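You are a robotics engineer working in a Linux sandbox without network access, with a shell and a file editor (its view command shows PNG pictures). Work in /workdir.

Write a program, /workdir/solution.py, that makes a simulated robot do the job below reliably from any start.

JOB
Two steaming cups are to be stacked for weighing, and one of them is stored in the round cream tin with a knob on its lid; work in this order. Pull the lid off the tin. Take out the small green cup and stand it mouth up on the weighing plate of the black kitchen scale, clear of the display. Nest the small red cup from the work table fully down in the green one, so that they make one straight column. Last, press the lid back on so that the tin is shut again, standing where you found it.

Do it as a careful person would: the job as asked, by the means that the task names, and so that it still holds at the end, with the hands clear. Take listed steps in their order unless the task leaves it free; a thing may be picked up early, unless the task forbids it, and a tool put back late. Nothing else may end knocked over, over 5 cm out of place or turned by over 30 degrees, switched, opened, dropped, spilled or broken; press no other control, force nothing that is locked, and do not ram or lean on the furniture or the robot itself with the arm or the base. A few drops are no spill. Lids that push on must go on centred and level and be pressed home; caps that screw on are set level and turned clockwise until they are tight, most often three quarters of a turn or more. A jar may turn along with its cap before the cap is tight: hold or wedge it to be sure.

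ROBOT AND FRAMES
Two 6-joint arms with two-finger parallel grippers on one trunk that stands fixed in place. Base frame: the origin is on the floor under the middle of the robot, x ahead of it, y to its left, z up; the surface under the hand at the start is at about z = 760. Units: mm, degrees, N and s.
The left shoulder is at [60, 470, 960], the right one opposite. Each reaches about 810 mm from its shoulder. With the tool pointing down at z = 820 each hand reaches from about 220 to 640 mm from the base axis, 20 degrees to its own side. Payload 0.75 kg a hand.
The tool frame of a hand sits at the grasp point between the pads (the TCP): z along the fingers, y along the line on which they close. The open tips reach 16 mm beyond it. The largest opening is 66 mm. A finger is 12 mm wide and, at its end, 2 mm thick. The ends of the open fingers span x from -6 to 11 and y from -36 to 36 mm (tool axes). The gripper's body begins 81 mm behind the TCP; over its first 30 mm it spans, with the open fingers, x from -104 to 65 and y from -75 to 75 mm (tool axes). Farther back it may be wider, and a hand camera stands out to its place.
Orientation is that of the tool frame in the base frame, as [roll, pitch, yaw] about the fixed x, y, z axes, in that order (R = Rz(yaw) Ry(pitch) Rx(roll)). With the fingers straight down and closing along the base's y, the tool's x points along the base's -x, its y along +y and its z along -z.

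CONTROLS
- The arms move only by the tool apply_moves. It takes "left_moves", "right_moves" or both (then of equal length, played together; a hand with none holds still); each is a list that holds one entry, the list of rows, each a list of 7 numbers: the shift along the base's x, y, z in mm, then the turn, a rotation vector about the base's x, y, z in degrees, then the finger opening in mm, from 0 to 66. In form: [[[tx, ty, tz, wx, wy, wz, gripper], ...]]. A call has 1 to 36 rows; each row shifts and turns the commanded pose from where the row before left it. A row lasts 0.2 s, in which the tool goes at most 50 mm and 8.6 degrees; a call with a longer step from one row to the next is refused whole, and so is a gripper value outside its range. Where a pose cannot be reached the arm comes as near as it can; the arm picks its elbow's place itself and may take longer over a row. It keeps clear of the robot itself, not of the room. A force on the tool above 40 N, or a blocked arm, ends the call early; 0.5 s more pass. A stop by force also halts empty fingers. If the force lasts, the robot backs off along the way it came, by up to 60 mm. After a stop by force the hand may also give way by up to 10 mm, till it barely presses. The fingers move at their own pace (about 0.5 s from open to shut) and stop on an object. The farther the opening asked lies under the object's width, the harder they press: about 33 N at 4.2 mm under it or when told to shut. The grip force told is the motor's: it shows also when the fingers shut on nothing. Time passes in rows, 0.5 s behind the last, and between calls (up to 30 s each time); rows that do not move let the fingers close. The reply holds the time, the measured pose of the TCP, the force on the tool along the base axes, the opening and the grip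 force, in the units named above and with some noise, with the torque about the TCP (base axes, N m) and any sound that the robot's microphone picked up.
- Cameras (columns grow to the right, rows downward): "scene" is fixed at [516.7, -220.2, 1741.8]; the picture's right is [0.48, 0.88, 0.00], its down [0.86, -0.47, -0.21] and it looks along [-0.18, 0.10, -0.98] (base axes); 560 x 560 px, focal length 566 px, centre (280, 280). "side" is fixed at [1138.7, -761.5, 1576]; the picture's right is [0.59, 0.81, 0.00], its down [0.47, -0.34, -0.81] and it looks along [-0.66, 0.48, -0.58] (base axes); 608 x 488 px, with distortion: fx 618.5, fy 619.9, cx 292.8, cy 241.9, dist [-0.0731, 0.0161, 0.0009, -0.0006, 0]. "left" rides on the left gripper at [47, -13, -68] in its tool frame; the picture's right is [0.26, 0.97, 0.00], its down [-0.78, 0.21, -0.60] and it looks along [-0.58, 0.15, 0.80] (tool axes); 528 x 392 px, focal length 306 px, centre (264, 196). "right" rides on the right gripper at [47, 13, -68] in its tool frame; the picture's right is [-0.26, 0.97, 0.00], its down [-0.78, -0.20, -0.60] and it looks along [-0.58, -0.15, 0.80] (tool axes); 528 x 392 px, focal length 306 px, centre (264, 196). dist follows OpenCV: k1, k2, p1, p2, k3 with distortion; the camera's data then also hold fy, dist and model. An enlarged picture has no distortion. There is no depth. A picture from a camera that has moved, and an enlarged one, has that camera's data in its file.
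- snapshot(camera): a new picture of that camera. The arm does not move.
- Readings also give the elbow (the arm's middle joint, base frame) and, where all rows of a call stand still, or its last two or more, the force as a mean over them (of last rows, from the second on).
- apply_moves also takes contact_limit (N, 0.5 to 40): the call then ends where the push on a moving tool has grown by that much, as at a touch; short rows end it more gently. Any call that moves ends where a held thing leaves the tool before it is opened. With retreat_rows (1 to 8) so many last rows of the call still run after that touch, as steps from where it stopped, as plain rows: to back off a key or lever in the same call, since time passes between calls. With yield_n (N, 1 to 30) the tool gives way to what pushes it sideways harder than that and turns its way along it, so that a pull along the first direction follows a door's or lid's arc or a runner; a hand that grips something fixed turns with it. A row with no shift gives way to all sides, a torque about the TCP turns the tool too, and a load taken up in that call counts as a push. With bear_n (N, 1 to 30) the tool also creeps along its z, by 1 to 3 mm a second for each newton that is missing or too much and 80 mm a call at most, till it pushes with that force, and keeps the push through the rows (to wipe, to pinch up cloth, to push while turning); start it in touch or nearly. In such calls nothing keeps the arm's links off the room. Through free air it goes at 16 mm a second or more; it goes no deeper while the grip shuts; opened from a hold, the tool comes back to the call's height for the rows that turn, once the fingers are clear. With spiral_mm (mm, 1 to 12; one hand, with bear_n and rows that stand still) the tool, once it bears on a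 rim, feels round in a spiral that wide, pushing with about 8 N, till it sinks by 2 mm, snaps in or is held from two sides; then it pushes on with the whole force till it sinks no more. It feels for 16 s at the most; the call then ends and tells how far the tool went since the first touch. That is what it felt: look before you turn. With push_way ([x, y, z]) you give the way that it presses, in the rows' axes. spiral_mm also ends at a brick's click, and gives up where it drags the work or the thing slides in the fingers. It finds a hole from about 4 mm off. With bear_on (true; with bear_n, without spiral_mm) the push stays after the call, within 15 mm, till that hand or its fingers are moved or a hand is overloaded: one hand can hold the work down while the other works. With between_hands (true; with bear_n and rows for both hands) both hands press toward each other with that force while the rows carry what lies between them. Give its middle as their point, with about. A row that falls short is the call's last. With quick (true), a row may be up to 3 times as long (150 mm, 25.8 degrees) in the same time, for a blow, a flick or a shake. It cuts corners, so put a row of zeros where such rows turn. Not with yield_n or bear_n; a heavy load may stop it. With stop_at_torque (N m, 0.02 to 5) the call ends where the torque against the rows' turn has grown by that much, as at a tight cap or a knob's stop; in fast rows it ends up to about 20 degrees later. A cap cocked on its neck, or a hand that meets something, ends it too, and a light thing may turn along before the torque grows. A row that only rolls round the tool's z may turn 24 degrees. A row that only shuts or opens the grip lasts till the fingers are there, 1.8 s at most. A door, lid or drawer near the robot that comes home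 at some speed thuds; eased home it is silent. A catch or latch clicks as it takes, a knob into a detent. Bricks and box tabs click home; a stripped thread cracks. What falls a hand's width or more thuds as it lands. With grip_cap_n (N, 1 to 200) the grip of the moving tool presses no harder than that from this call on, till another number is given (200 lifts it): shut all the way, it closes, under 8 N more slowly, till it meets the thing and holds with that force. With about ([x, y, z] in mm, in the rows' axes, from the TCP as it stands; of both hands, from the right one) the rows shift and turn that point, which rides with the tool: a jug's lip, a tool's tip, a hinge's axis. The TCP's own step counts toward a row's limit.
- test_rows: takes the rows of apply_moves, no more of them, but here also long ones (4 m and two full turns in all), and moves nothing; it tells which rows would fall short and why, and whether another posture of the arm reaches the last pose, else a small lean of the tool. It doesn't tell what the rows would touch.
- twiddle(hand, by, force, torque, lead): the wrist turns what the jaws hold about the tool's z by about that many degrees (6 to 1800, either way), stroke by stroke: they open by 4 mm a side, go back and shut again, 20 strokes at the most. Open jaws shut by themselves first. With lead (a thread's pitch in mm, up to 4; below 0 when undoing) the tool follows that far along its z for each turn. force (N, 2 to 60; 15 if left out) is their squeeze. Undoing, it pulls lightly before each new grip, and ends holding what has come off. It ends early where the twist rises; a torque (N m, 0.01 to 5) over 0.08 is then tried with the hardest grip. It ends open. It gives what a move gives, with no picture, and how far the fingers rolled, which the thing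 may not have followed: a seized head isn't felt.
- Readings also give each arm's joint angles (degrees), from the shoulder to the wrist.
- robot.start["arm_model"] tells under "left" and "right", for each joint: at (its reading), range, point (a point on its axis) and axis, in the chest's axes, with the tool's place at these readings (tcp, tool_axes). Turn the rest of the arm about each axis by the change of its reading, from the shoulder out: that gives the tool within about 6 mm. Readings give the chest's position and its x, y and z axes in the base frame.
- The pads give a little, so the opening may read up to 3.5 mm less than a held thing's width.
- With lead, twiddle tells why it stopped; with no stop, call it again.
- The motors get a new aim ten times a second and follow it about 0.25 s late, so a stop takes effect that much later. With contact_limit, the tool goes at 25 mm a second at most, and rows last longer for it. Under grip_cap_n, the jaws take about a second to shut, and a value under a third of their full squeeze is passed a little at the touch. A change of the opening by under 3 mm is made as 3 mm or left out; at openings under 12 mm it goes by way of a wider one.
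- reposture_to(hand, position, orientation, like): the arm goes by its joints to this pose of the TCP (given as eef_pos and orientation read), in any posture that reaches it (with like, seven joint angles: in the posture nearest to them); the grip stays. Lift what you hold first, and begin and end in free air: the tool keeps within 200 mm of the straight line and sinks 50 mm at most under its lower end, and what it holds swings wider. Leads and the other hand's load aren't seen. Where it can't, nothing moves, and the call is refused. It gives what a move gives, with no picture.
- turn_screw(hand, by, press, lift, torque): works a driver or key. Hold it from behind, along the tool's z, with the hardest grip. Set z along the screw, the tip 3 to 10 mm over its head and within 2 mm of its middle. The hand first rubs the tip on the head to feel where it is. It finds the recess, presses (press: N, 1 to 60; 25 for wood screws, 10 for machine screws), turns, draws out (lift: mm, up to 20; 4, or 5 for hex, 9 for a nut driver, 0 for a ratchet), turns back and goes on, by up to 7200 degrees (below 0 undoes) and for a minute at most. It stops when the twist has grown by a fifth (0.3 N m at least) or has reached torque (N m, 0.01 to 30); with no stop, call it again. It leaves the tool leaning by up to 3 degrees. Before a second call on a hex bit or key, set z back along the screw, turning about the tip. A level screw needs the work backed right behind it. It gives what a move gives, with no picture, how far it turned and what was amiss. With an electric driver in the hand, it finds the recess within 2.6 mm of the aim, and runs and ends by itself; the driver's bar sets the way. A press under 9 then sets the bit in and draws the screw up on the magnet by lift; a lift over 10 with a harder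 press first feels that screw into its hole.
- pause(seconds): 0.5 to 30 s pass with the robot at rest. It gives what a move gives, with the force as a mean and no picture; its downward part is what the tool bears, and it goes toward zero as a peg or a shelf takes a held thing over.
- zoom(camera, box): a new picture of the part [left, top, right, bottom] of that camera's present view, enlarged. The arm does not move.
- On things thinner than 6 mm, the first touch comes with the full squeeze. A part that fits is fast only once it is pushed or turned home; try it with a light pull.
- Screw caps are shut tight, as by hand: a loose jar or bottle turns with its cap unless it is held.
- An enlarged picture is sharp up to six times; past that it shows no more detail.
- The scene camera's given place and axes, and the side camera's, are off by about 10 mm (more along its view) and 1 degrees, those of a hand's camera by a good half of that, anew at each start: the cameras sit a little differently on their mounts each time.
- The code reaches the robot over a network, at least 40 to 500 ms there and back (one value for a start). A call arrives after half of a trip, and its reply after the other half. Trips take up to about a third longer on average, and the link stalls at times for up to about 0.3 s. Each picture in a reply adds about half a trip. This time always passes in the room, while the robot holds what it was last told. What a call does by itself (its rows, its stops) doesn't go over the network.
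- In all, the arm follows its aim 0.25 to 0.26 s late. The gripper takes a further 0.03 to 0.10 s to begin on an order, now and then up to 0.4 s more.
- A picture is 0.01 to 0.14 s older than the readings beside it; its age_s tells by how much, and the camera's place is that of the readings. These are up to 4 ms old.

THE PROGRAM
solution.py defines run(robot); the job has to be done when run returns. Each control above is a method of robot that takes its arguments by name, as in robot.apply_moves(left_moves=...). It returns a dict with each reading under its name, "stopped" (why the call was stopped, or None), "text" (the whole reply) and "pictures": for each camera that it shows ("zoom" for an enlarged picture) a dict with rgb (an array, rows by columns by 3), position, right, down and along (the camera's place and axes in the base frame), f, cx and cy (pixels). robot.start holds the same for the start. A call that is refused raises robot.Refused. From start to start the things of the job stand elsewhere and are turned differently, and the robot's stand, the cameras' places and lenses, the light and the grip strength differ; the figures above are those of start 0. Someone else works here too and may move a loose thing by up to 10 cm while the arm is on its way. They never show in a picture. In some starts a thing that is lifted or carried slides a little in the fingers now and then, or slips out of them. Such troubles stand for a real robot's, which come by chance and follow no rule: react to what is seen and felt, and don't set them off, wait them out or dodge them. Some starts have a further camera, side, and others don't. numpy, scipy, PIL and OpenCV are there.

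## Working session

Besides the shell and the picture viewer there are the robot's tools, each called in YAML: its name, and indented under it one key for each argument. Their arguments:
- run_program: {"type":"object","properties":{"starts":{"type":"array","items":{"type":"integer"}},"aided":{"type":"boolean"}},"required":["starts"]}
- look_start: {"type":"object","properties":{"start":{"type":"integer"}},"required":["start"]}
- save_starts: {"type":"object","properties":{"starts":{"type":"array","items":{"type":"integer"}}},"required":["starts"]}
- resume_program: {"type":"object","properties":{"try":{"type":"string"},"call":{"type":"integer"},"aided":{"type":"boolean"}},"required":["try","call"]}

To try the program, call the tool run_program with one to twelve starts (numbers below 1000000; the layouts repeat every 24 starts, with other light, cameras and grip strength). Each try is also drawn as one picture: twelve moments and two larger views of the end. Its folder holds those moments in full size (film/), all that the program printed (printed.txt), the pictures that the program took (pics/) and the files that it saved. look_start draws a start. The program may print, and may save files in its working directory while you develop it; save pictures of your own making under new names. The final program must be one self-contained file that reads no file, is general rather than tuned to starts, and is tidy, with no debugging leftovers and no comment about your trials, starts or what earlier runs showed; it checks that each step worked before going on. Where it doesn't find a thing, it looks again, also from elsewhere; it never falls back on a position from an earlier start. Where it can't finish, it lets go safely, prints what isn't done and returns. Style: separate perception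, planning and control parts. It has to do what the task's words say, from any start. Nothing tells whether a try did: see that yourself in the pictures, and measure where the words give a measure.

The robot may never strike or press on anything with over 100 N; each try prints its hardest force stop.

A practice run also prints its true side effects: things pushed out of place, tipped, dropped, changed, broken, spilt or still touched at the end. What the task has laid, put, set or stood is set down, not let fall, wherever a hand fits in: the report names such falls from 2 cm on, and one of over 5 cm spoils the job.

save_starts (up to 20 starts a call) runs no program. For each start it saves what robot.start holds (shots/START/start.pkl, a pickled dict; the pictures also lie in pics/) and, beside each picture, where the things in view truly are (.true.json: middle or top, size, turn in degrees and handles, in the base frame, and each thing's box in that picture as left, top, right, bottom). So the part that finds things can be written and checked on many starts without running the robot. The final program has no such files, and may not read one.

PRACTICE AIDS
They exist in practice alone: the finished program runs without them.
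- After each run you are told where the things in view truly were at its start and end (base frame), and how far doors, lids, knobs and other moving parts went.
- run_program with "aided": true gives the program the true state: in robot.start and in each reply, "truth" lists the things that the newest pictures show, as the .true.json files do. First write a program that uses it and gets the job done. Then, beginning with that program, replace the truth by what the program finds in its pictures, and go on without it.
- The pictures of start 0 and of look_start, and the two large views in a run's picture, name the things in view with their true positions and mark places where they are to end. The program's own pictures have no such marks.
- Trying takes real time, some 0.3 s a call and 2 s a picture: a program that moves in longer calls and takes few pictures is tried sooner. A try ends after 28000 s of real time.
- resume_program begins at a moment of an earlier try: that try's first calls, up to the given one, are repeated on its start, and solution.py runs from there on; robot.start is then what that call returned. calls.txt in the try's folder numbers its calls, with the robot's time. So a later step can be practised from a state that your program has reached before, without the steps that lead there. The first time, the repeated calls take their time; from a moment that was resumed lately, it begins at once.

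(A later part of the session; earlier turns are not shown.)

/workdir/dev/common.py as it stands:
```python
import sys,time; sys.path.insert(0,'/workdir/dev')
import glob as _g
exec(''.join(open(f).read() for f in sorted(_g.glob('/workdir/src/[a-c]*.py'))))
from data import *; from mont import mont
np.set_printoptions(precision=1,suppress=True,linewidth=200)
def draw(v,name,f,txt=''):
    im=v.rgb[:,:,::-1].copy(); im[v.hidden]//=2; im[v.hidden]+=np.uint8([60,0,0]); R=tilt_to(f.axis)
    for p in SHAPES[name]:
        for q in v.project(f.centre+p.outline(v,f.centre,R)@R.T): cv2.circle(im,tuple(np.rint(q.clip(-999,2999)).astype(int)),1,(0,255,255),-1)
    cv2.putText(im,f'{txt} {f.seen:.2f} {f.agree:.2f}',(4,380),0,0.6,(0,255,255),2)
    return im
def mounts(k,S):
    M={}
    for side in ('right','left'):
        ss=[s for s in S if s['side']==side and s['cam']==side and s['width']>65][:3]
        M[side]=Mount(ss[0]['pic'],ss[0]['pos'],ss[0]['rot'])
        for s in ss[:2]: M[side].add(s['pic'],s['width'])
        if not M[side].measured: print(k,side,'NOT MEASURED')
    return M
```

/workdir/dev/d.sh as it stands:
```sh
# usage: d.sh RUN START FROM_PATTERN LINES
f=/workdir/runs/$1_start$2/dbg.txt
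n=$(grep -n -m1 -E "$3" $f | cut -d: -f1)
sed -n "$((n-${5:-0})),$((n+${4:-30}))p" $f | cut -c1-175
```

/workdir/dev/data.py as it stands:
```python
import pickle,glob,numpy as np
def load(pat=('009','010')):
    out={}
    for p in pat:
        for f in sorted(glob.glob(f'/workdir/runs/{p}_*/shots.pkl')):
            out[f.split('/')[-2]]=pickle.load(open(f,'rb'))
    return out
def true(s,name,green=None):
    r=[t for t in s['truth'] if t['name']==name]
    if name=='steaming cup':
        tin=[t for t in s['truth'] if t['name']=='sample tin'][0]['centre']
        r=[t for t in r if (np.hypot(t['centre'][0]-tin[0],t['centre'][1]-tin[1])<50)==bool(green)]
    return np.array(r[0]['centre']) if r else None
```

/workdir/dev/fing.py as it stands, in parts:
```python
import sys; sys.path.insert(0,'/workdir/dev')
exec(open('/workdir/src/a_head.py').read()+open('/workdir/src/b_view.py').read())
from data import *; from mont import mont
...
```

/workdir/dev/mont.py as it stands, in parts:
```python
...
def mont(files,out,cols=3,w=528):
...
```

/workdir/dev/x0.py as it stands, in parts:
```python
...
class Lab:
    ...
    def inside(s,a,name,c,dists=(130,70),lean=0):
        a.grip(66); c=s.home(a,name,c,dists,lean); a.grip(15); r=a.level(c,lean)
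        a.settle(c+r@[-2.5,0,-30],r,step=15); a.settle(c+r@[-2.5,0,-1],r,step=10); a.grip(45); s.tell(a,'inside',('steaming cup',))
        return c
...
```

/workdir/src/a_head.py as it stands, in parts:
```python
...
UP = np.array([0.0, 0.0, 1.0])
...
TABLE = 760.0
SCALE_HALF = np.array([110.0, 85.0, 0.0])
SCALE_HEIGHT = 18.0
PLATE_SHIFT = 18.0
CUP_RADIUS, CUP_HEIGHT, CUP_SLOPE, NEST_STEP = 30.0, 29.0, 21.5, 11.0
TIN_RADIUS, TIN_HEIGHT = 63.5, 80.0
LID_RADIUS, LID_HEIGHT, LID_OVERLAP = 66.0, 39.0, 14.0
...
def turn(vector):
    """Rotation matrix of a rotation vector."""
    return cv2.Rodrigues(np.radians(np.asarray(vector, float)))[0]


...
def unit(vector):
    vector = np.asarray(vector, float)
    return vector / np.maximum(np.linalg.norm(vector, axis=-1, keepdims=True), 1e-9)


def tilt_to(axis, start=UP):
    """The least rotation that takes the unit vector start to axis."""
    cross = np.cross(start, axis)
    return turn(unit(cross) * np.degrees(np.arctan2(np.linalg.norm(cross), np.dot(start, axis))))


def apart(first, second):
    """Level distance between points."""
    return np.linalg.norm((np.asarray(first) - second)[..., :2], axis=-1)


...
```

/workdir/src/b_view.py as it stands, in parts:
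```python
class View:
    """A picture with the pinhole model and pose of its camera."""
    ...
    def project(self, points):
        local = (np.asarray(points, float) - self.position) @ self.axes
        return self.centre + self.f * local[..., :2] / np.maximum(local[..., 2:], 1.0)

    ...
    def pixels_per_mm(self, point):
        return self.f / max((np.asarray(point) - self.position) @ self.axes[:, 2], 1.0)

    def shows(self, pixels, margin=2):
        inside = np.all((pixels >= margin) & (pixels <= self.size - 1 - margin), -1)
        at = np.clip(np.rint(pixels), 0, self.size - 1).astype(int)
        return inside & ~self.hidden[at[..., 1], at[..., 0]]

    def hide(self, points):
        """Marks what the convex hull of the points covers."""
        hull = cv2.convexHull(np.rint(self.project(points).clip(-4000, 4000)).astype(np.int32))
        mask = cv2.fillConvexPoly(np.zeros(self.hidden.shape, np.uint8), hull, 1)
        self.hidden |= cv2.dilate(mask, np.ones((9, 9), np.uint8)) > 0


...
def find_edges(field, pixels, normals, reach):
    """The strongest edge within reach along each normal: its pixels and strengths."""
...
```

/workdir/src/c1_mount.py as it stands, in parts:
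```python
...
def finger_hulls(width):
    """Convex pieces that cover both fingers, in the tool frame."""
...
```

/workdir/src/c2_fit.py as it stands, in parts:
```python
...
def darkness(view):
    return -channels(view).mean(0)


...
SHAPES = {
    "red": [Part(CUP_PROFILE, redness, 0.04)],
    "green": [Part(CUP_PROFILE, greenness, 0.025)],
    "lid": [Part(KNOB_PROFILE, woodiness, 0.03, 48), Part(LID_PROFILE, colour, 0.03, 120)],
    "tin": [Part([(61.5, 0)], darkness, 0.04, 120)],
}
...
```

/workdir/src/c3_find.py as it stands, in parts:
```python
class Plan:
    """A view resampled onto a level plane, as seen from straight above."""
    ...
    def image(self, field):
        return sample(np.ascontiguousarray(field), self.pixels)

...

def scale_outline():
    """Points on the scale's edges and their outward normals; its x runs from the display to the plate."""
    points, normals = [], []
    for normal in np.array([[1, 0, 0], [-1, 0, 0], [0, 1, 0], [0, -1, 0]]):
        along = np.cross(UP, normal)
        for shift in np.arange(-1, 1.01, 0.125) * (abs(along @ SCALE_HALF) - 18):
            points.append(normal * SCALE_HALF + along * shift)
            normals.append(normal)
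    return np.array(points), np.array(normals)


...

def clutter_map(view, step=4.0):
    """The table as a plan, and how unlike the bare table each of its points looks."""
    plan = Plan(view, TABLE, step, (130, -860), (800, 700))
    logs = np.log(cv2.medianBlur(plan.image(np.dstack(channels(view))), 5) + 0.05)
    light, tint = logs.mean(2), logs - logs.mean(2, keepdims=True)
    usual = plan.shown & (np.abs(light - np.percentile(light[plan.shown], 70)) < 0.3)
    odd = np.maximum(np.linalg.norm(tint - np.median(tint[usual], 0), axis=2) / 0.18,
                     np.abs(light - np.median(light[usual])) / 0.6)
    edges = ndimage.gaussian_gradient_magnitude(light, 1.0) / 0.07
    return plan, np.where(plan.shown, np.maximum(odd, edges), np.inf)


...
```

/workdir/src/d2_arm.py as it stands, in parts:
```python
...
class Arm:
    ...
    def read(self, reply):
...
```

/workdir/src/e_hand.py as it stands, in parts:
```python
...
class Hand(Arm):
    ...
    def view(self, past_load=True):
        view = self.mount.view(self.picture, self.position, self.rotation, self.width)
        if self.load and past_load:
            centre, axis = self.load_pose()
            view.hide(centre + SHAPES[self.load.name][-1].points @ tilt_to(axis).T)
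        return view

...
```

View /workdir/view/m.png

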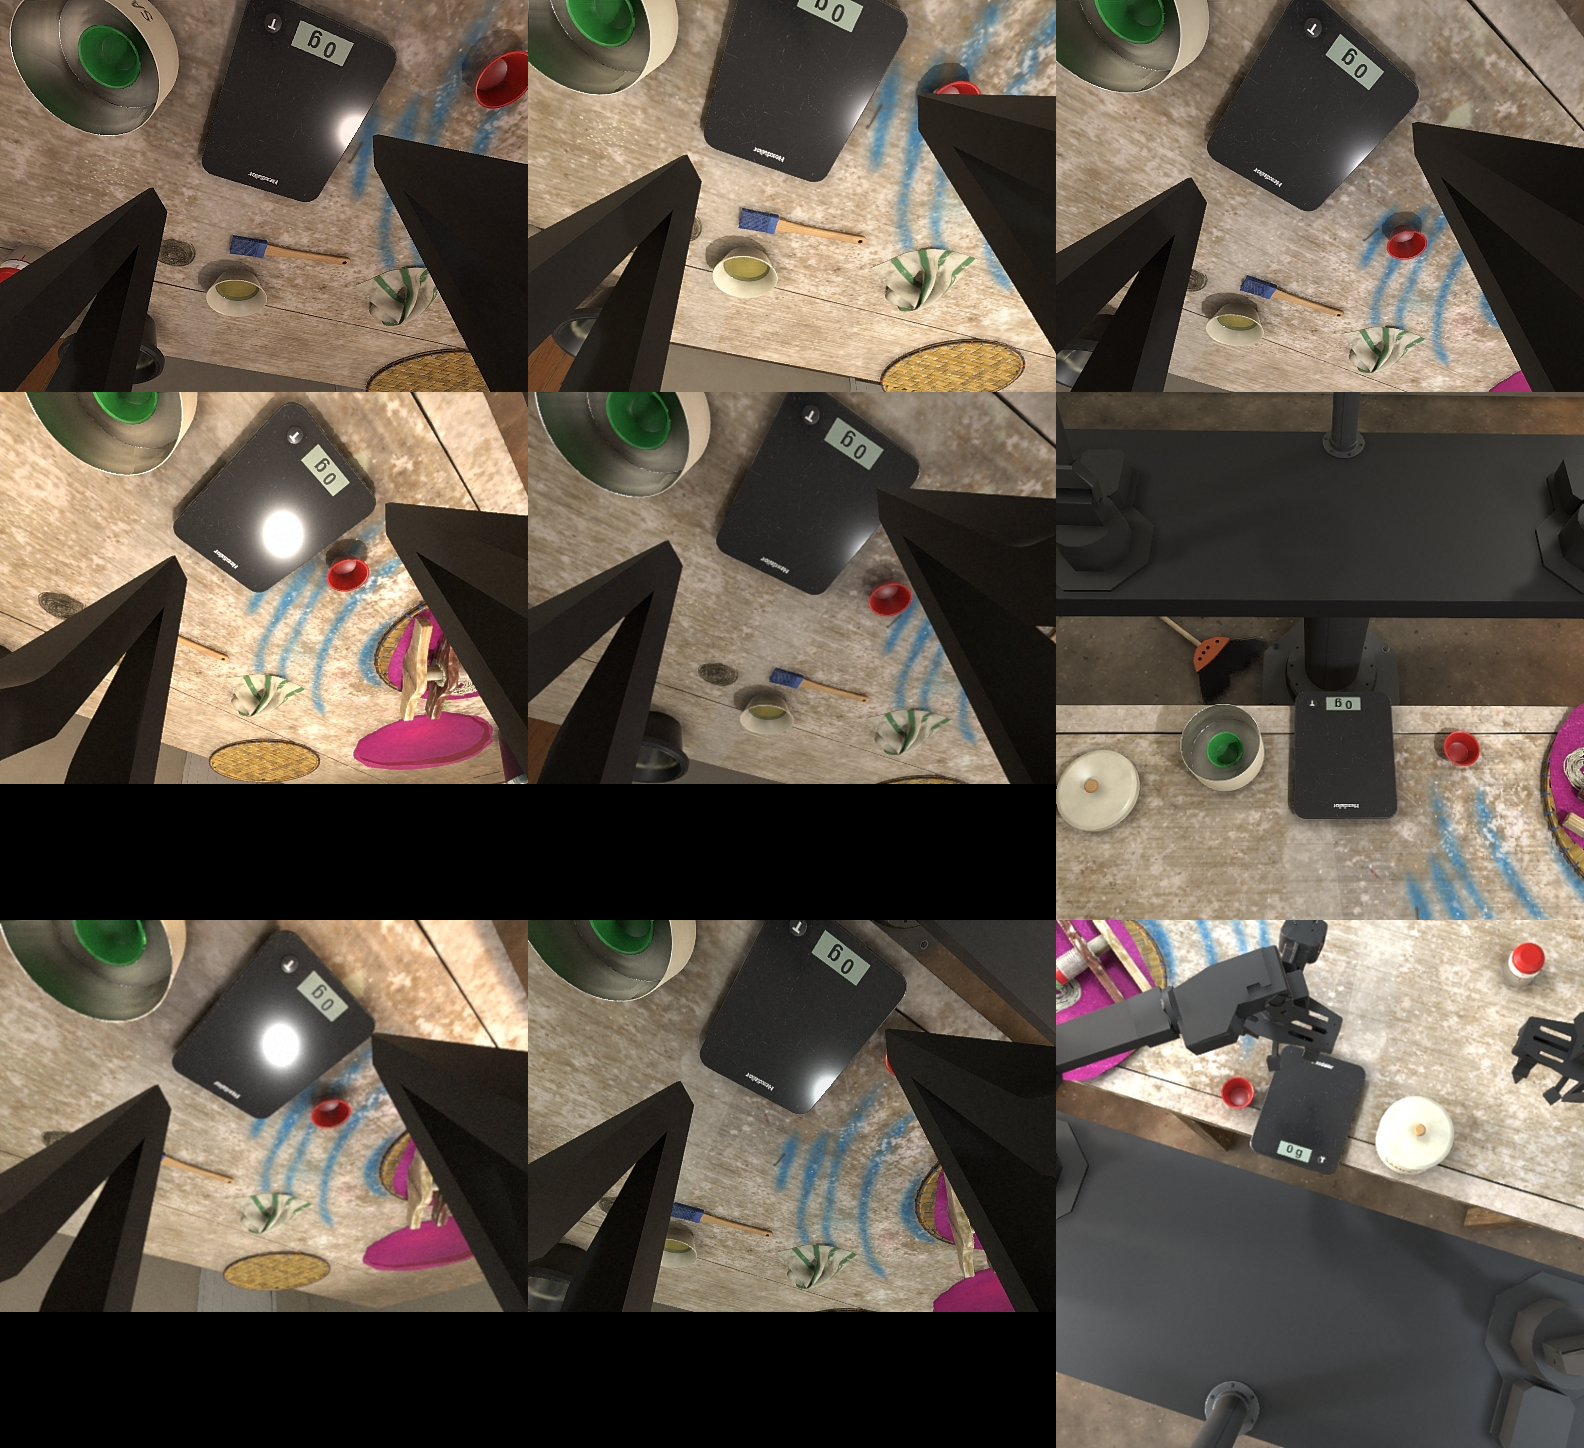

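```bash
cd /workdir/dev; cat > v3.py <<'E'
from common import *
ims=[]
def hv(e):
    v=View(e['pic'],e['pos']+e['rot']@e['mount'][0],e['rot']@e['mount'][1])
    for hull in finger_hulls(e['width']): v.hide(e['pos']+hull@e['rot'].T)
    return v
for k in ('0','2','5','8','13','22'):
    L=pickle.load(open(f'/workdir/runs/021_start{k}/log.pkl','rb'))
    e=[x for x in L if x['tag']=='locate_scale' and x['cam'] in('left','right')]
    if e: e=e[0]; v=hv(e)
    else: e=[x for x in L if x['cam']=='scene'][-1]; v=View(e['pic'])
    c=np.array([t['centre'] for t in e['truth'] if t['name']=='kitchen scale'][0])
    p=Plan(v,778,0.6,c[:2]-150,c[:2]+150)
    im=p.image(v.rgb)[:,:,::-1].copy()
    f=lambda x,y:(int((y+150)/0.6),int((x+150)/0.6))
    cv2.rectangle(im,f(-110,-85),f(110,85),(0,255,255),1)
    cv2.rectangle(im,f(-100,-31),f(-72,31),(0,0,255),1)
    ims.append(im)
mont(ims,'/workdir/view/m.png',3,500)
E
python3 v3.py
```

```text
Traceback (most recent call last):
  File "/workdir/dev/v3.py", line 12, in <module>
    c=np.array([t['centre'] for t in e['truth'] if t['name']=='kitchen scale'][0])
               ~~~~~~~~~~~~~~~~~~~~~~~~~~~~~~~~~~~~~~~~~~~~~~~~~~~~~~~~~~~~~~~^^^
IndexError: list index out of range
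```

View /workdir/view/m.png

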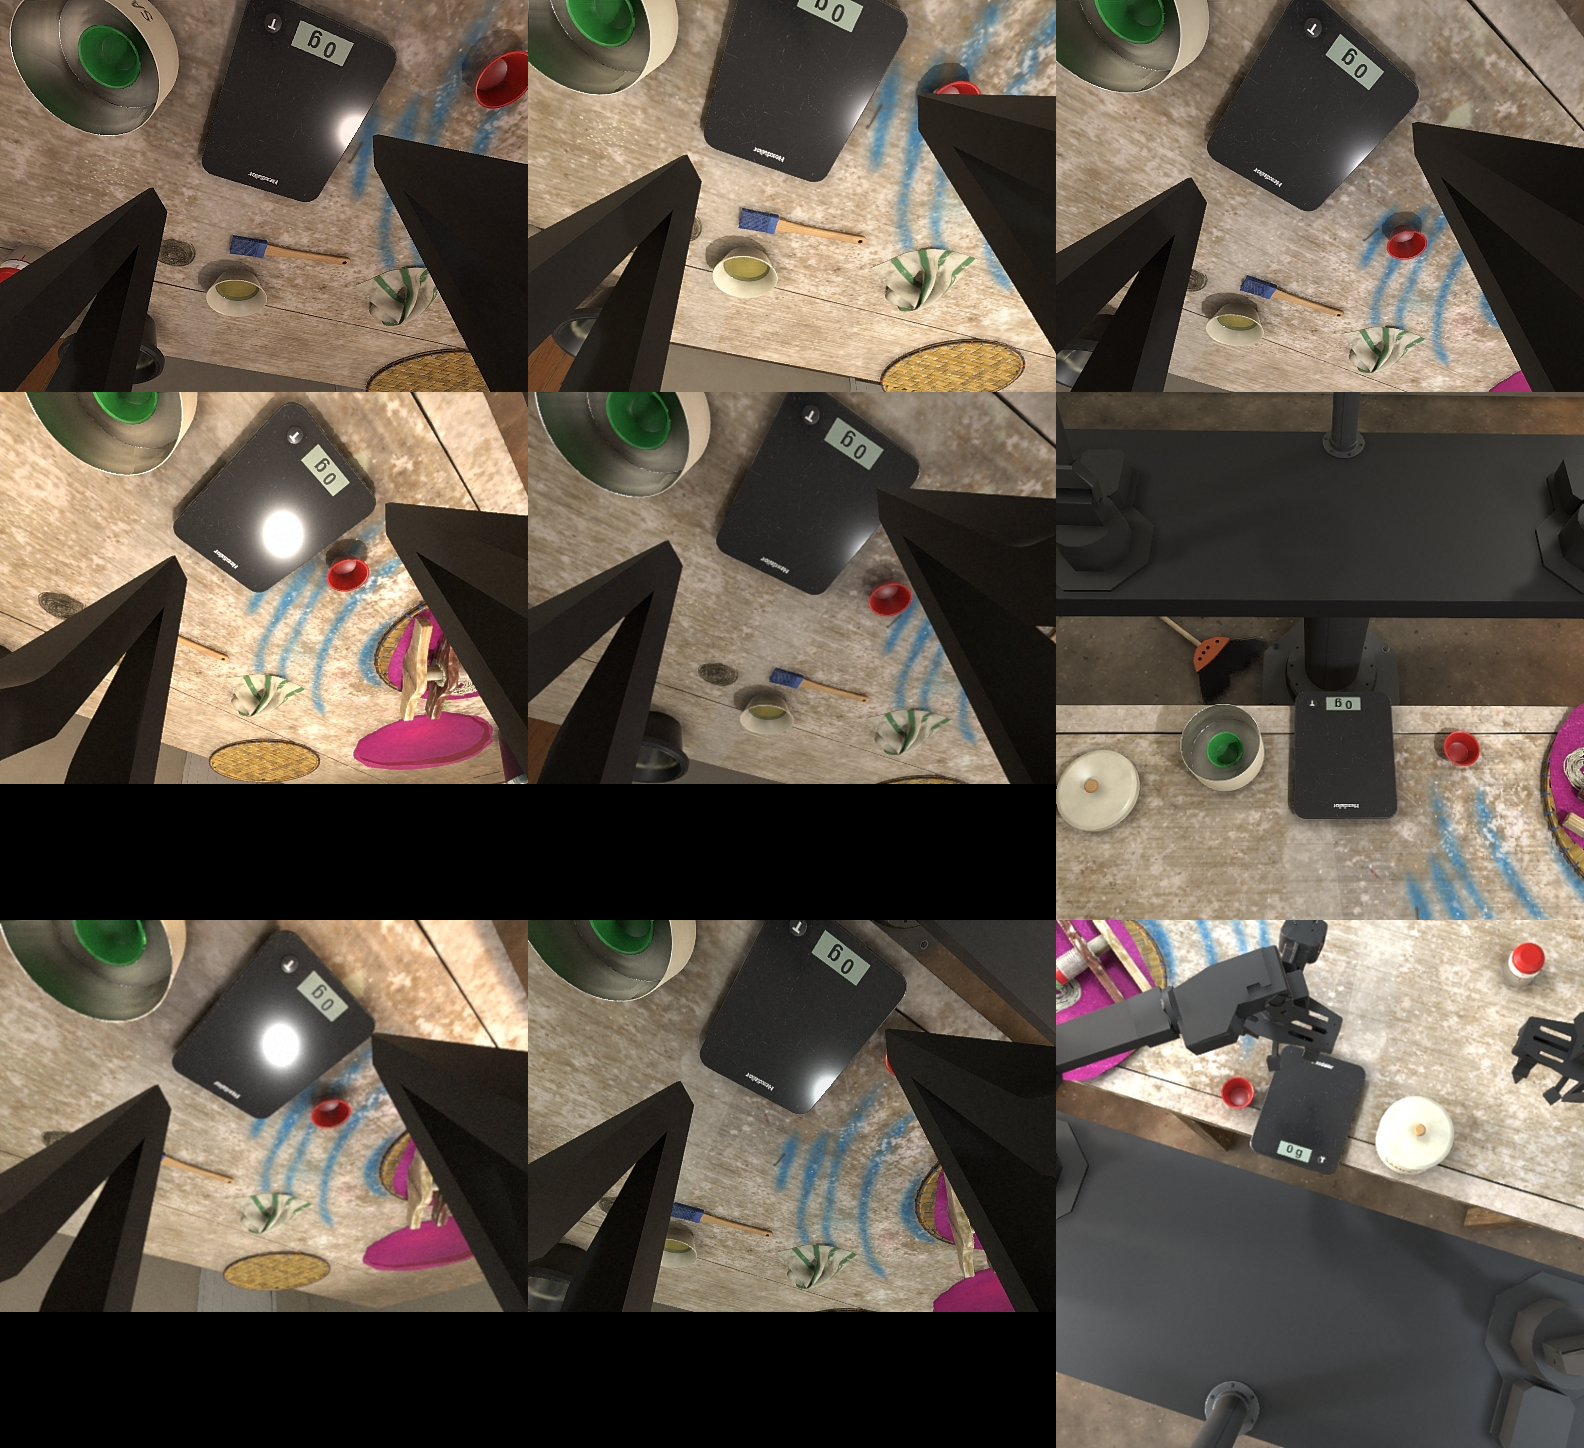

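```bash
cd /workdir/dev; cat >> data.py <<'E'
import json
def start_truth(i):
    T={}
    for f in glob.glob(f'/workdir/shots/{int(i)%24}/pics/*.true.json'):
        for t in json.load(open(f))['things']: T[t['name']]=np.array(t.get('centre',t.get('top')))
    return T
def logs(pat):
    return {f.split('/')[-2]:pickle.load(open(f,'rb')) for f in sorted(glob.glob(f'/workdir/runs/{pat}/log.pkl'))}
E
cat >> common.py <<'E'
def hv(e):
    if e['cam'] in('scene','side'): return View(e['pic'])
    v=View(e['pic'],e['pos']+e['rot']@e['mount'][0],e['rot']@e['mount'][1])
    for hull in finger_hulls(e['width']): v.hide(e['pos']+hull@e['rot'].T)
    return v
E
cat > v3.py <<'E'
from common import *
ims=[]
for k in ('0','2','5','8','13','22'):
    L=pickle.load(open(f'/workdir/runs/021_start{k}/log.pkl','rb'))
    e=[x for x in L if x['tag']=='locate_scale' and x['cam'] in('left','right')] or [x for x in L if x['cam']=='scene']
    e=e[0]; v=hv(e)
    c=[np.array(t['centre']) for x in L for t in x['truth'] if t['name']=='kitchen scale'][0]
    p=Plan(v,778,0.8,c[:2]-150,c[:2]+150)
    im=p.image(v.rgb)[:,:,::-1].copy()
    f=lambda x,y:(int((y+150)/0.8),int((x+150)/0.8))
    cv2.rectangle(im,f(-110,-85),f(110,85),(0,255,255),1)
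    cv2.rectangle(im,f(-100,-31),f(-72,31),(0,0,255),1)
    ims.append(im)
mont(ims,'/workdir/view/m.png',3,375)
E
python3 v3.py
```

```text
(no output)
```

View /workdir/view/m.png

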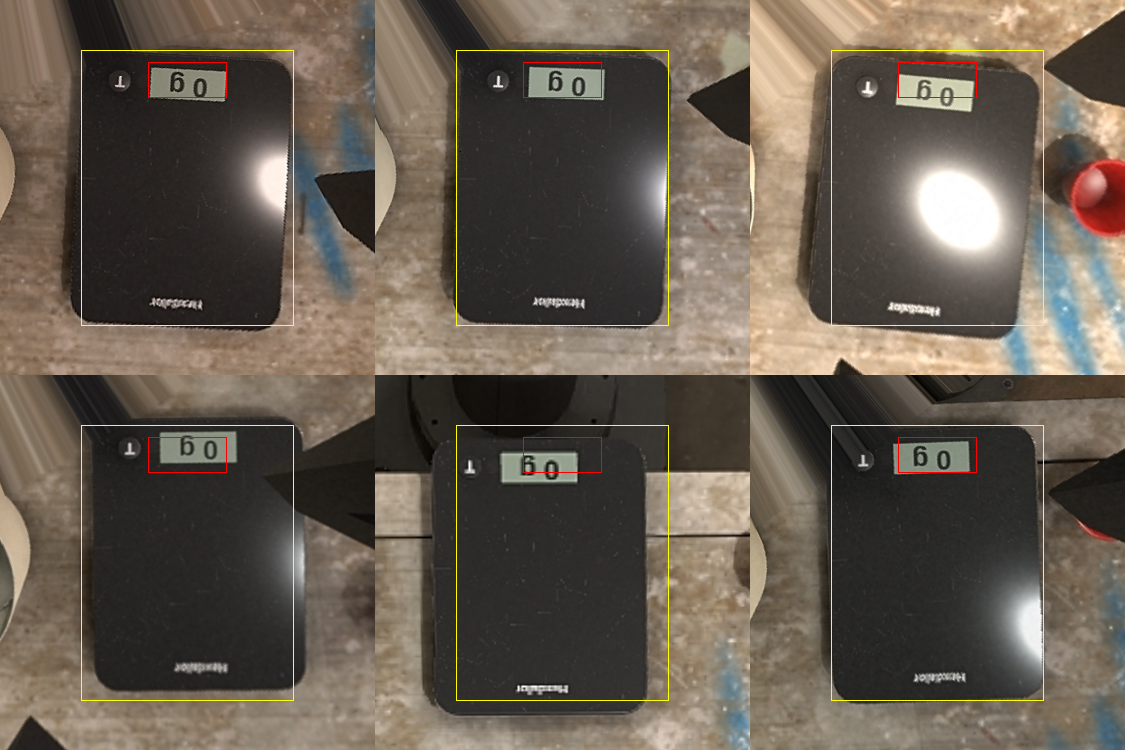

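```bash
cd /workdir; python3 - <<'E'
s=open('src/c3_find.py').read()
a=s.index('def scale_outline():'); b=s.index('def clutter_map')
new='''def box_outline(half, corner, spacing):
    """Points along the sides of a level rectangle, short of its corners, and their outward normals."""
    points, normals = [], []
    for normal in np.array([[1, 0, 0], [-1, 0, 0], [0, 1, 0], [0, -1, 0]]):
        along = np.cross(UP, normal)
        length = abs(along @ half) - corner
        for shift in np.linspace(-length, length, int(2 * length / spacing) + 1):
            points.append(normal * half + along * shift)
            normals.append(normal)
    return np.array(points), np.array(normals)


class Scale:
    """The pose of the scale, fitted to its outline from a guess. Its x runs from the display to the plate."""

    def __init__(self, view, centre, yaw):
        points, outward = box_outline(SCALE_HALF, 18, 9)
        toward_camera = (view.position - centre) @ turn(UP * yaw) - points
        points = points - np.outer((toward_camera * outward).sum(1) > 0, UP * (SCALE_HEIGHT - 3))
        dark = -np.log(0.08 - darkness(view))
        state = np.r_[centre[:2], yaw]

        def outline(x, margin=0.0):
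            return view.project([x[0], x[1], centre[2]] + (points + margin * outward) @ turn(UP * x[2]).T)

        for reach in np.maximum(np.array([14, 7, 5]) * view.pixels_per_mm(centre), 2.5):
            pixels = outline(state)
            normals = unit(outline(state, 1.0) - pixels)
            found, strength = find_edges(dark, pixels, normals, reach)
            shown = view.shows(pixels) & view.shows(found)
            used = (strength > 0.1) & shown

            def misfit(x):
                return np.r_[((found - outline(x)) * normals).sum(1) * used, 0.05 * (x - state)]
            state = least_squares(misfit, state, loss="cauchy", f_scale=0.3 * reach, max_nfev=20).x
        good = used & (np.abs(misfit(state)[:-3]) < 0.7 * reach)
        self.agree = good.sum() / max(shown.sum(), 1)
        self.support = (np.abs(outward[good]).sum(0)[:2]).min()
        self.centre, self.yaw = np.r_[state[:2], centre[2]], state[2]
        self.plate = self.centre + turn(UP * self.yaw) @ [PLATE_SHIFT, 0, 0]

    def distance(self, points):
        """How far points lie outside the scale's outline; below zero inside."""
        return (np.abs((points - self.centre) @ turn(UP * self.yaw)) - SCALE_HALF)[..., :2].max(-1)


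def find_scale(view, guess=None):
    """The black scale with its light display, anywhere in the view or about a guess, or None."""
    window = (guess.centre[:2] - 300, guess.centre[:2] + 300) if guess else ((50, -860), (900, 700))
    plan = Plan(view, TABLE + SCALE_HEIGHT, 5.0, *window)
    if plan.shown.sum() < 200:
        return None
    grey = plan.image(-darkness(view))
    light = np.float32(np.clip(grey / np.percentile(grey[plan.shown], 90) / 0.15 - 3, -1, 1) * plan.shown)
    grid = np.dstack([*np.mgrid[-32:33, -32:33] * plan.step, np.zeros((65, 65))])
    near = apart(plan.points, guess.centre) < 150 if guess else 1
    best = (0.0, None, None)
    for yaw in guess.yaw + np.arange(-24, 25, 4) if guess else range(-180, 180, 8):
        local = grid @ turn(UP * yaw)
        beyond = (np.abs(local) - SCALE_HALF)[..., :2].max(-1)
        display = np.all(np.abs(local - DISPLAY_CENTRE) <= DISPLAY_HALF, -1)
        pattern = np.where(beyond > 0, beyond < 25, 4 * display - 0.6 * ~display)
        score = cv2.filter2D(light, -1, np.float32(pattern / np.abs(pattern).sum()), borderType=cv2.BORDER_CONSTANT) * near
        at = np.unravel_index(score.argmax(), score.shape)
        best = max(best, (score[at], plan.points[at], yaw), key=lambda entry: entry[0])
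    if best[0] < (0.1 if guess else 0.4):
        return None
    scale = Scale(view, *best[1:])
    scale.score = best[0]
    return scale if scale.agree > 0.05 and scale.support >= 0 else None


'''
open('src/c3_find.py','w').write(s[:a]+new+s[b:])
s=open('src/a_head.py').read()
s=s.replace("PLATE_SHIFT = 18.0\n","PLATE_SHIFT = 18.0\nDISPLAY_CENTRE, DISPLAY_HALF = np.array([-86.0, 0.0, 0.0]), np.array([13.0, 31.0, 1.0])\n")
open('src/a_head.py','w').write(s)
E
cd dev; cat > t11.py <<'E'
from common import *
for i in range(24):
    st=pickle.load(open(f'/workdir/shots/{i}/start.pkl','rb')); T=start_truth(i); o=[]
    for cam in ('scene','side'):
        if cam not in st['pictures']: continue
        t=time.time(); s=find_scale(View(st['pictures'][cam]))
        o.append('%s %s'%(cam,s and '%s %4.0f sc %.2f ag %.2f su %d'%((s.plate-T['kitchen scale pan'])[:2],s.yaw,s.score,s.agree,s.support)))
    print(i,*o,'%.2fs'%(time.time()-t))
class G: pass
for k,L in logs('021_*').items():
    P=[np.array(t['top']) for x in L for t in x['truth'] if t['name']=='kitchen scale pan'][0]
    g=G(); g.centre=P-[18-20,15,0]; g.yaw=0
    for e in L:
        if e['cam'] in('left','right') and (e['tag']=='locate_scale' or (e['load'] and e['load'][0]=='green' and apart(e['pos'],P)<80)):
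            v=hv(e)
            if e['load']:
                c=e['pos']+e['rot']@e['load'][1]; v.hide(c+SHAPES['green'][-1].points@tilt_to(e['rot']@e['load'][2]).T)
            s=find_scale(v,g)
            print(k,e['n'],e['tag'],s and '%s %4.0f sc %.2f ag %.2f su %d'%((s.plate-P)[:2],s.yaw,s.score,s.agree,s.support))
E
python3 t11.py
```

```text
0 scene [-22.2  -3.5]   -2 sc 0.88 ag 0.57 su 17 side [23.2  0.8]   85 sc 0.58 ag 0.10 su 2 0.20s
1 scene [15.5 15.3]    0 sc 0.84 ag 0.68 su 24 side [-2.5 -1.4]    0 sc 0.83 ag 0.60 su 21 0.22s
2 scene [-18.1  13.7] -181 sc 0.68 ag 0.46 su 10 side [ 6.2 -2.3]    0 sc 0.81 ag 0.74 su 26 0.21s
3 scene [-5.3  3.4]    0 sc 0.68 ag 0.56 su 19 side [18.4  0.6] -180 sc 0.64 ag 0.35 su 8 0.20s
4 scene [-7.8  4.6]    1 sc 0.79 ag 0.82 su 29 side [-10.6  11.9]    0 sc 0.86 ag 0.75 su 24 0.20s
5 scene [-10.3   3.7]   -4 sc 0.79 ag 0.43 su 14 side [3.3 5.7]    1 sc 0.75 ag 0.58 su 13 0.21s
6 scene [-18.5  -7.1]    0 sc 0.77 ag 0.60 su 17 side [-8.3 -7.4]    0 sc 0.82 ag 0.58 su 20 0.21s
7 scene [ 4.9 -4.2]    1 sc 0.73 ag 0.64 su 21 side [ 14.6 -26.8]   -2 sc 0.80 ag 0.36 su 10 0.22s
8 scene [-17.6  -6. ]    1 sc 0.81 ag 0.75 su 27 side [9.5 7.1]   -0 sc 0.79 ag 0.50 su 13 0.22s
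9 scene [ 28.4 -15.7]   93 sc 0.55 ag 0.25 su 9 side [0.4 3.1]   -1 sc 0.65 ag 0.61 su 15 0.20s
10 scene [ 2.  16.1]   -0 sc 0.77 ag 0.78 su 26 side [2.9 5. ]    1 sc 0.81 ag 0.61 su 21 0.22s
11 scene [-24.6 -11.1] -179 sc 0.66 ag 0.50 su 17 side [ -2.7 -12.6]    0 sc 0.82 ag 0.74 su 25 0.22s
12 scene [-16.9 -17.9]   -0 sc 0.78 ag 0.86 su 28 side [19.9 -8.9]  -72 sc 0.65 ag 0.10 su 1 0.23s
13 scene [ 10.3 -18.6] -180 sc 0.69 ag 0.49 su 9 side [ -4.1 -19.2]   80 sc 0.60 ag 0.18 su 6 0.21s
14 scene [  5.2 -18.3]   -1 sc 0.81 ag 0.76 su 26 side [ -4.5 -12.3]   -1 sc 0.71 ag 0.53 su 19 0.23s
15 scene [ 21.3 -38.5] -180 sc 0.58 ag 0.43 su 7 side [-17.3 -12.9]    1 sc 0.74 ag 0.54 su 18 0.21s
16 scene [-13.2   1.7]   -1 sc 0.68 ag 0.58 su 20 side [-22.1  12.6]   91 sc 0.44 ag 0.31 su 7 0.22s
17 scene [ 3.9 -4.7]    0 sc 0.68 ag 0.65 su 20 side [11.3 -0.2]   -0 sc 0.62 ag 0.49 su 14 0.22s
18 scene [-9.8  7.4]   -0 sc 0.88 ag 0.89 su 27 side [-0.6  8.4]   -1 sc 0.74 ag 0.43 su 13 0.21s
19 scene [-6.5  1.5]   -0 sc 0.84 ag 0.69 su 24 side [ 9.1 16.9]   -0 sc 0.83 ag 0.64 su 22 0.21s
20 scene [-2.8  7.5]   -1 sc 0.84 ag 0.69 su 25 side [-0.7  9.8]    5 sc 0.85 ag 0.51 su 17 0.23s
21 scene [-15.6   9. ] -180 sc 0.62 ag 0.45 su 5 side [ 9.5 -8.1]   88 sc 0.59 ag 0.36 su 10 0.21s
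22 scene [-1.7  6.5]    1 sc 0.81 ag 0.67 su 20 side [15.4  0.3]   -0 sc 0.68 ag 0.36 su 13 0.21s
23 scene [26.  15.2]  -90 sc 0.64 ag 0.39 su 12 side [-3.5 -2.2]   -0 sc 0.83 ag 0.68 su 20 0.21s
021_start0 41 locate_scale [ 2.8 -6.5]   -4 sc 0.70 ag 0.62 su 21
021_start0 65 set_down [2.1 0.7]   -4 sc 0.19 ag 0.86 su 0
021_start1 38 locate_scale [  1.4 -13.6]   -5 sc 0.65 ag 0.72 su 13
021_start1 62 set_down None
021_start16 42 locate_scale [ 1.7 -6.4]    2 sc 0.56 ag 0.61 su 18
021_start16 46 locate_scale [ 1.9 -7. ]    2 sc 0.56 ag 0.63 su 16
021_start16 68 set_down None
021_start16 71 recover [ 8.4 -3.1]   -1 sc 0.17 ag 0.90 su 3
021_start16 73 set_down [ 8.8 -8. ]   -5 sc 0.18 ag 0.79 su 5
021_start16 85 locate_scale [-1.1 -2.5]    3 sc 0.72 ag 0.86 su 21
021_start16 89 locate_scale [ 0.2 -2.4]    4 sc 0.77 ag 0.90 su 24
021_start16 103 take_cup [-21.  -45.4]  -16 sc 0.13 ag 0.11 su 0
021_start16 105 set_down [-51.6  -6.1]    4 sc 0.13 ag 1.00 su 0
021_start2 40 locate_scale [ 3.1 -1.9]   -3 sc 0.75 ag 0.61 su 17
021_start2 44 locate_scale [ 3.1 -1.2]   -2 sc 0.73 ag 0.67 su 21
021_start2 64 set_down [42.5  0.2]   -2 sc 0.15 ag 0.64 su 0
021_start22 40 locate_scale [ 1.2 -2.4]    2 sc 0.68 ag 0.62 su 18
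021_start22 44 locate_scale [ 1.7 -2.5]    2 sc 0.67 ag 0.67 su 20
021_start22 48 locate_scale [-0.4 -7.9]    0 sc 0.61 ag 0.57 su 16
021_start22 70 set_down [14.8  2.2]  -14 sc 0.13 ag 0.46 su 3
021_start5 39 locate_scale [  1.3 -20.5]   -5 sc 0.49 ag 0.66 su 19
021_start5 57 set_down None
021_start8 38 locate_scale [-6.4  9.5]    0 sc 0.72 ag 0.67 su 18
021_start8 60 set_down [35.2 -1.7]   -1 sc 0.14 ag 0.67 su 0
```

```bash
cd /workdir; sh dev/d.sh 021 8 "take_cup red" 32 | cut -c1-150; echo; sh dev/d.sh 021 16 "take_cup green" 26 | cut -c1-150
```

```text
 #77 t=102 take_cup red left
     fit #81 red [500.4  85.9 792.1] d [-6.4 -3.1 -0.4] ax [-1.9  1.3] 0.87 0.64 
     fit #83 red [500.7  86.1 789. ] d [ 0.6 -0.  -0.3] ax [2.7 0.9] 0.81 0.66 
     fit #85 red [501.3  86.1 790.8] d [ 0.4 -0.  -0.5] ax [1.1 0.1] 0.83 0.72 
     fit #91 red [499.4  84.2 820.2] d [-0.9 -0.7 -1.1] ax [ 0.2 -2.2] 0.61 0.87 
   load [ 1.6 26.8 19.7] [-2.7 21.6] w 1.9 tin[450,-277,800] cup[459,-65,793] cup[500,90,803]/2 ale[450,-77,769] lid[440,-462,782]
     fit #94 red [487.4 -83.7 846.7] d [-0.   0.1 -0.3] ax [ 0.7 -2.5] 0.61 0.93 
   load [ 1.7 26.6 19.9] [-2.5 22. ] w 1.9 tin[450,-277,800] cup[459,-65,793] cup[491,-79,831]/2 ale[450,-77,769] lid[440,-462,782]
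     fit #95 green [455.6 -68.3 810.3] d [ 8.1  6.7 10.3] ax [-0.1 -0.7] 0.40 0.92 
     fit #97 green [463.9 -71.6 811. ] d [ 8.3 -3.   0.1] ax [0. 0.] 0.67 0.05 BAD
Trying again: the green cup is not where it was seen
 #97 t=126 recover
     fit #99 red [478.1 -96.6 918.7] d [-0.1 -0.3  0. ] ax [-2.8  2.8] 0.61 0.95 
   load [ 1.5 26.8 20. ] [-2.8 21.9] w 1.9 tin[450,-277,800] cup[423,-48,793] cup[483,-93,902]/5 ale[450,-77,769] lid[440,-462,782]
#99 t=128 nest_red
     fit #101 red [475.5 -75.7 818.1] d [-0.   0.5  0.3] ax [ 3.  -3.9] 0.61 0.87 
   load [ 1.8 26.5 19.6] [-2.7 21.8] w 1.9 tin[450,-277,800] cup[423,-48,793] cup[479,-70,801]/4 ale[450,-77,769] lid[440,-462,782]
     fit #102 green [417.9 -53.8 808.7] d [-38.1   5.1  -3.1] ax [-1.1  0.9] 0.48 0.79 
     fit #104 green [407.  -49.  809.8] d [-10.8   4.6   1.4] ax [ 0.1 -1.2] 0.51 0.93 
     fit #106 green [406.8 -49.4 809.9] d [-0.2 -0.  -0.6] ax [-0.7 -0.8] 0.59 0.83 
   gap -0.3 F [-1.2  1.7  5.3]
     fit #118 red [411.1 -46.8 818.9] d [ 3.5  4.6 -2.1] ax [-0.7  0.3] 1.00 0.70 
NEST gap -0.3 [4.4 2.8 8.8] 0.8
#118 t=149 shut_tin
 #118 t=149 locate tin
     fit #122 tin [ 355.2 -190.   834.8] d [12.7 -5.  -5.2] ax [-0.8  0.3] 0.21 0.32 BAD
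     fit #122 tin [761.  -29.9 841.7] d [ -4.  -12.4   1.7] ax [0.9 0.3] 1.00 0.23 BAD
     fit #122 tin [ 449.6 -271.7  839.6] d [ 1.1  1.6 -0.5] ax [-1.6 -1.2] 0.89 0.94 
   at [ 447.3 -273.5  838.6] right skew [-3.6  3.   0. ]  tin[450,-277,800] cup[411,-48,793] cup[411,-48,804]/1 lid[440,-462,782] ale[450,-77,769]
     fit #124 tin [ 437.3 -171.5  848.2] d [-0.2 13.5  8.2] ax [-0.9 -0.2] 0.41 0.14 BAD
     fit #124 tin [716.4 -82.1 836.7] d [ -6.1 -17.1  -3.3] ax [0.5 3.4] 0.53 0.46 BAD
     fit #124 tin [ 448.4 -274.8  839.9] d [ 1.1 -1.3  1.3] ax [-0.2 -0. ] 0.67 0.94 
 #124 t=161 locate lid

 #51 t=68 take_cup green right
     fit #55 green [451.5 -76.  792.6] d [ 0.4 -0.6 -1.1] ax [2.1 1. ] 0.84 0.67 
     fit #57 green [451.9 -75.6 792.6] d [-0.2  0.1 -0. ] ax [0.6 0.1] 0.84 0.83 
     fit #59 green [452.  -75.5 792.4] d [-0.   0.1 -0.2] ax [-0.2 -0.1] 0.83 0.64 
     fit #65 green [454.7 -81.9 814.4] d [-1.7  1.   0.3] ax [ 13.9 -14.7] 0.58 0.52 
   load [  3.  -26.   12.7] [  0.4 -20.3] w 3.8 tin[449,-72,800] cup[449,-75,803]/22 cup[472,273,775] ale[450,128,769] lid[471,-283,782]
 #65 t=84 set_down right
     fit #68 green [444.6  88.  879.5] d [ 0.3 -0.5  1.6] ax [4.6 2.9] 0.57 0.80 
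   load [  3.6 -26.3  11.2] [  1.9 -23.6] w 4.1 tin[449,-72,800] cup[441,91,863]/5 cup[472,273,775] ale[450,128,769]
  !! 69 stopped in row 6 (right hand): the force on the tool passed its limit at 40 N (the readings are from after the stop); the commanded pose is no
Trying again: stopped in row 6 (right hand): the force on the tool passed its limit at 40 N (the readings are from after the stop); the commanded pose
 #69 t=92 recover
     fit #71 green [455.2 106.9 895.6] d [ 0.   0.4 -0.3] ax [-2.6 -2.9] 0.58 0.79 
   load [  3.3 -26.4  11.6] [  1.7 -24. ] w 3.8 tin[449,-72,800] cup[453,112,878]/5 cup[472,273,775] ale[450,128,769]
#71 t=94 place_green
 #71 t=94 set_down right
     fit #73 green [445.5  87.2 836.8] d [ 0.7  0.4 -0.5] ax [-2.5  0.2] 0.57 0.69 
   load [  3.2 -27.   12.4] [  1.9 -23.3] w 3.8 tin[449,-72,800] cup[442,92,820]/4 cup[472,273,775] ale[450,128,769]
   gap 3.2 F [2.7 6.  5. ]
  !! 81 stopped in row 2 (right hand): the force on the tool passed its limit at 40 N (the readings are from after the stop); the commanded pose is no
Trying again: stopped in row 2 (right hand): the force on the tool passed its limit at 40 N (the readings are from after the stop); the commanded pose
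 #81 t=107 recover
#81 t=107 place_green
 #81 t=107 locate_scale left
     scale #85 None
     scale #87 (array([454.7, 133.4, 778. ]), '-0 sc 0.36 seen 1.00 ag 0.78')
     scale #89 (array([468.1, 125.5, 778. ]), '4 sc 0.36 seen 0.96 ag 0.62')
```

```bash
cd /workdir/dev; cat > v4.py <<'E'
from common import *
ims=[]
for k in ('5','8'):
    L=pickle.load(open(f'/workdir/runs/021_start{k}/log.pkl','rb'))
    st=pickle.load(open(f'/workdir/shots/{k}/start.pkl','rb'))
    es=[x for x in L if x['cam']=='left' and x['width']>65]
    print(k,len(es),[ (e['n'],e['mount'][2]) for e in es[:12]])
    ims.append(st['pictures']['left']['rgb'][:,:,::-1].copy())
    ims+= [e['pic']['rgb'][:,:,::-1].copy() for e in es[:2]]
mont(ims,'/workdir/view/m.png',3,420)
E
python3 v4.py
```

```text
5 13 [(74, False), (96, False), (116, False), (136, False), (156, False), (178, False), (198, False), (220, False), (244, False), (266, False), (286, False), (306, False)]
8 3 [(77, False), (118, True), (236, True)]
```

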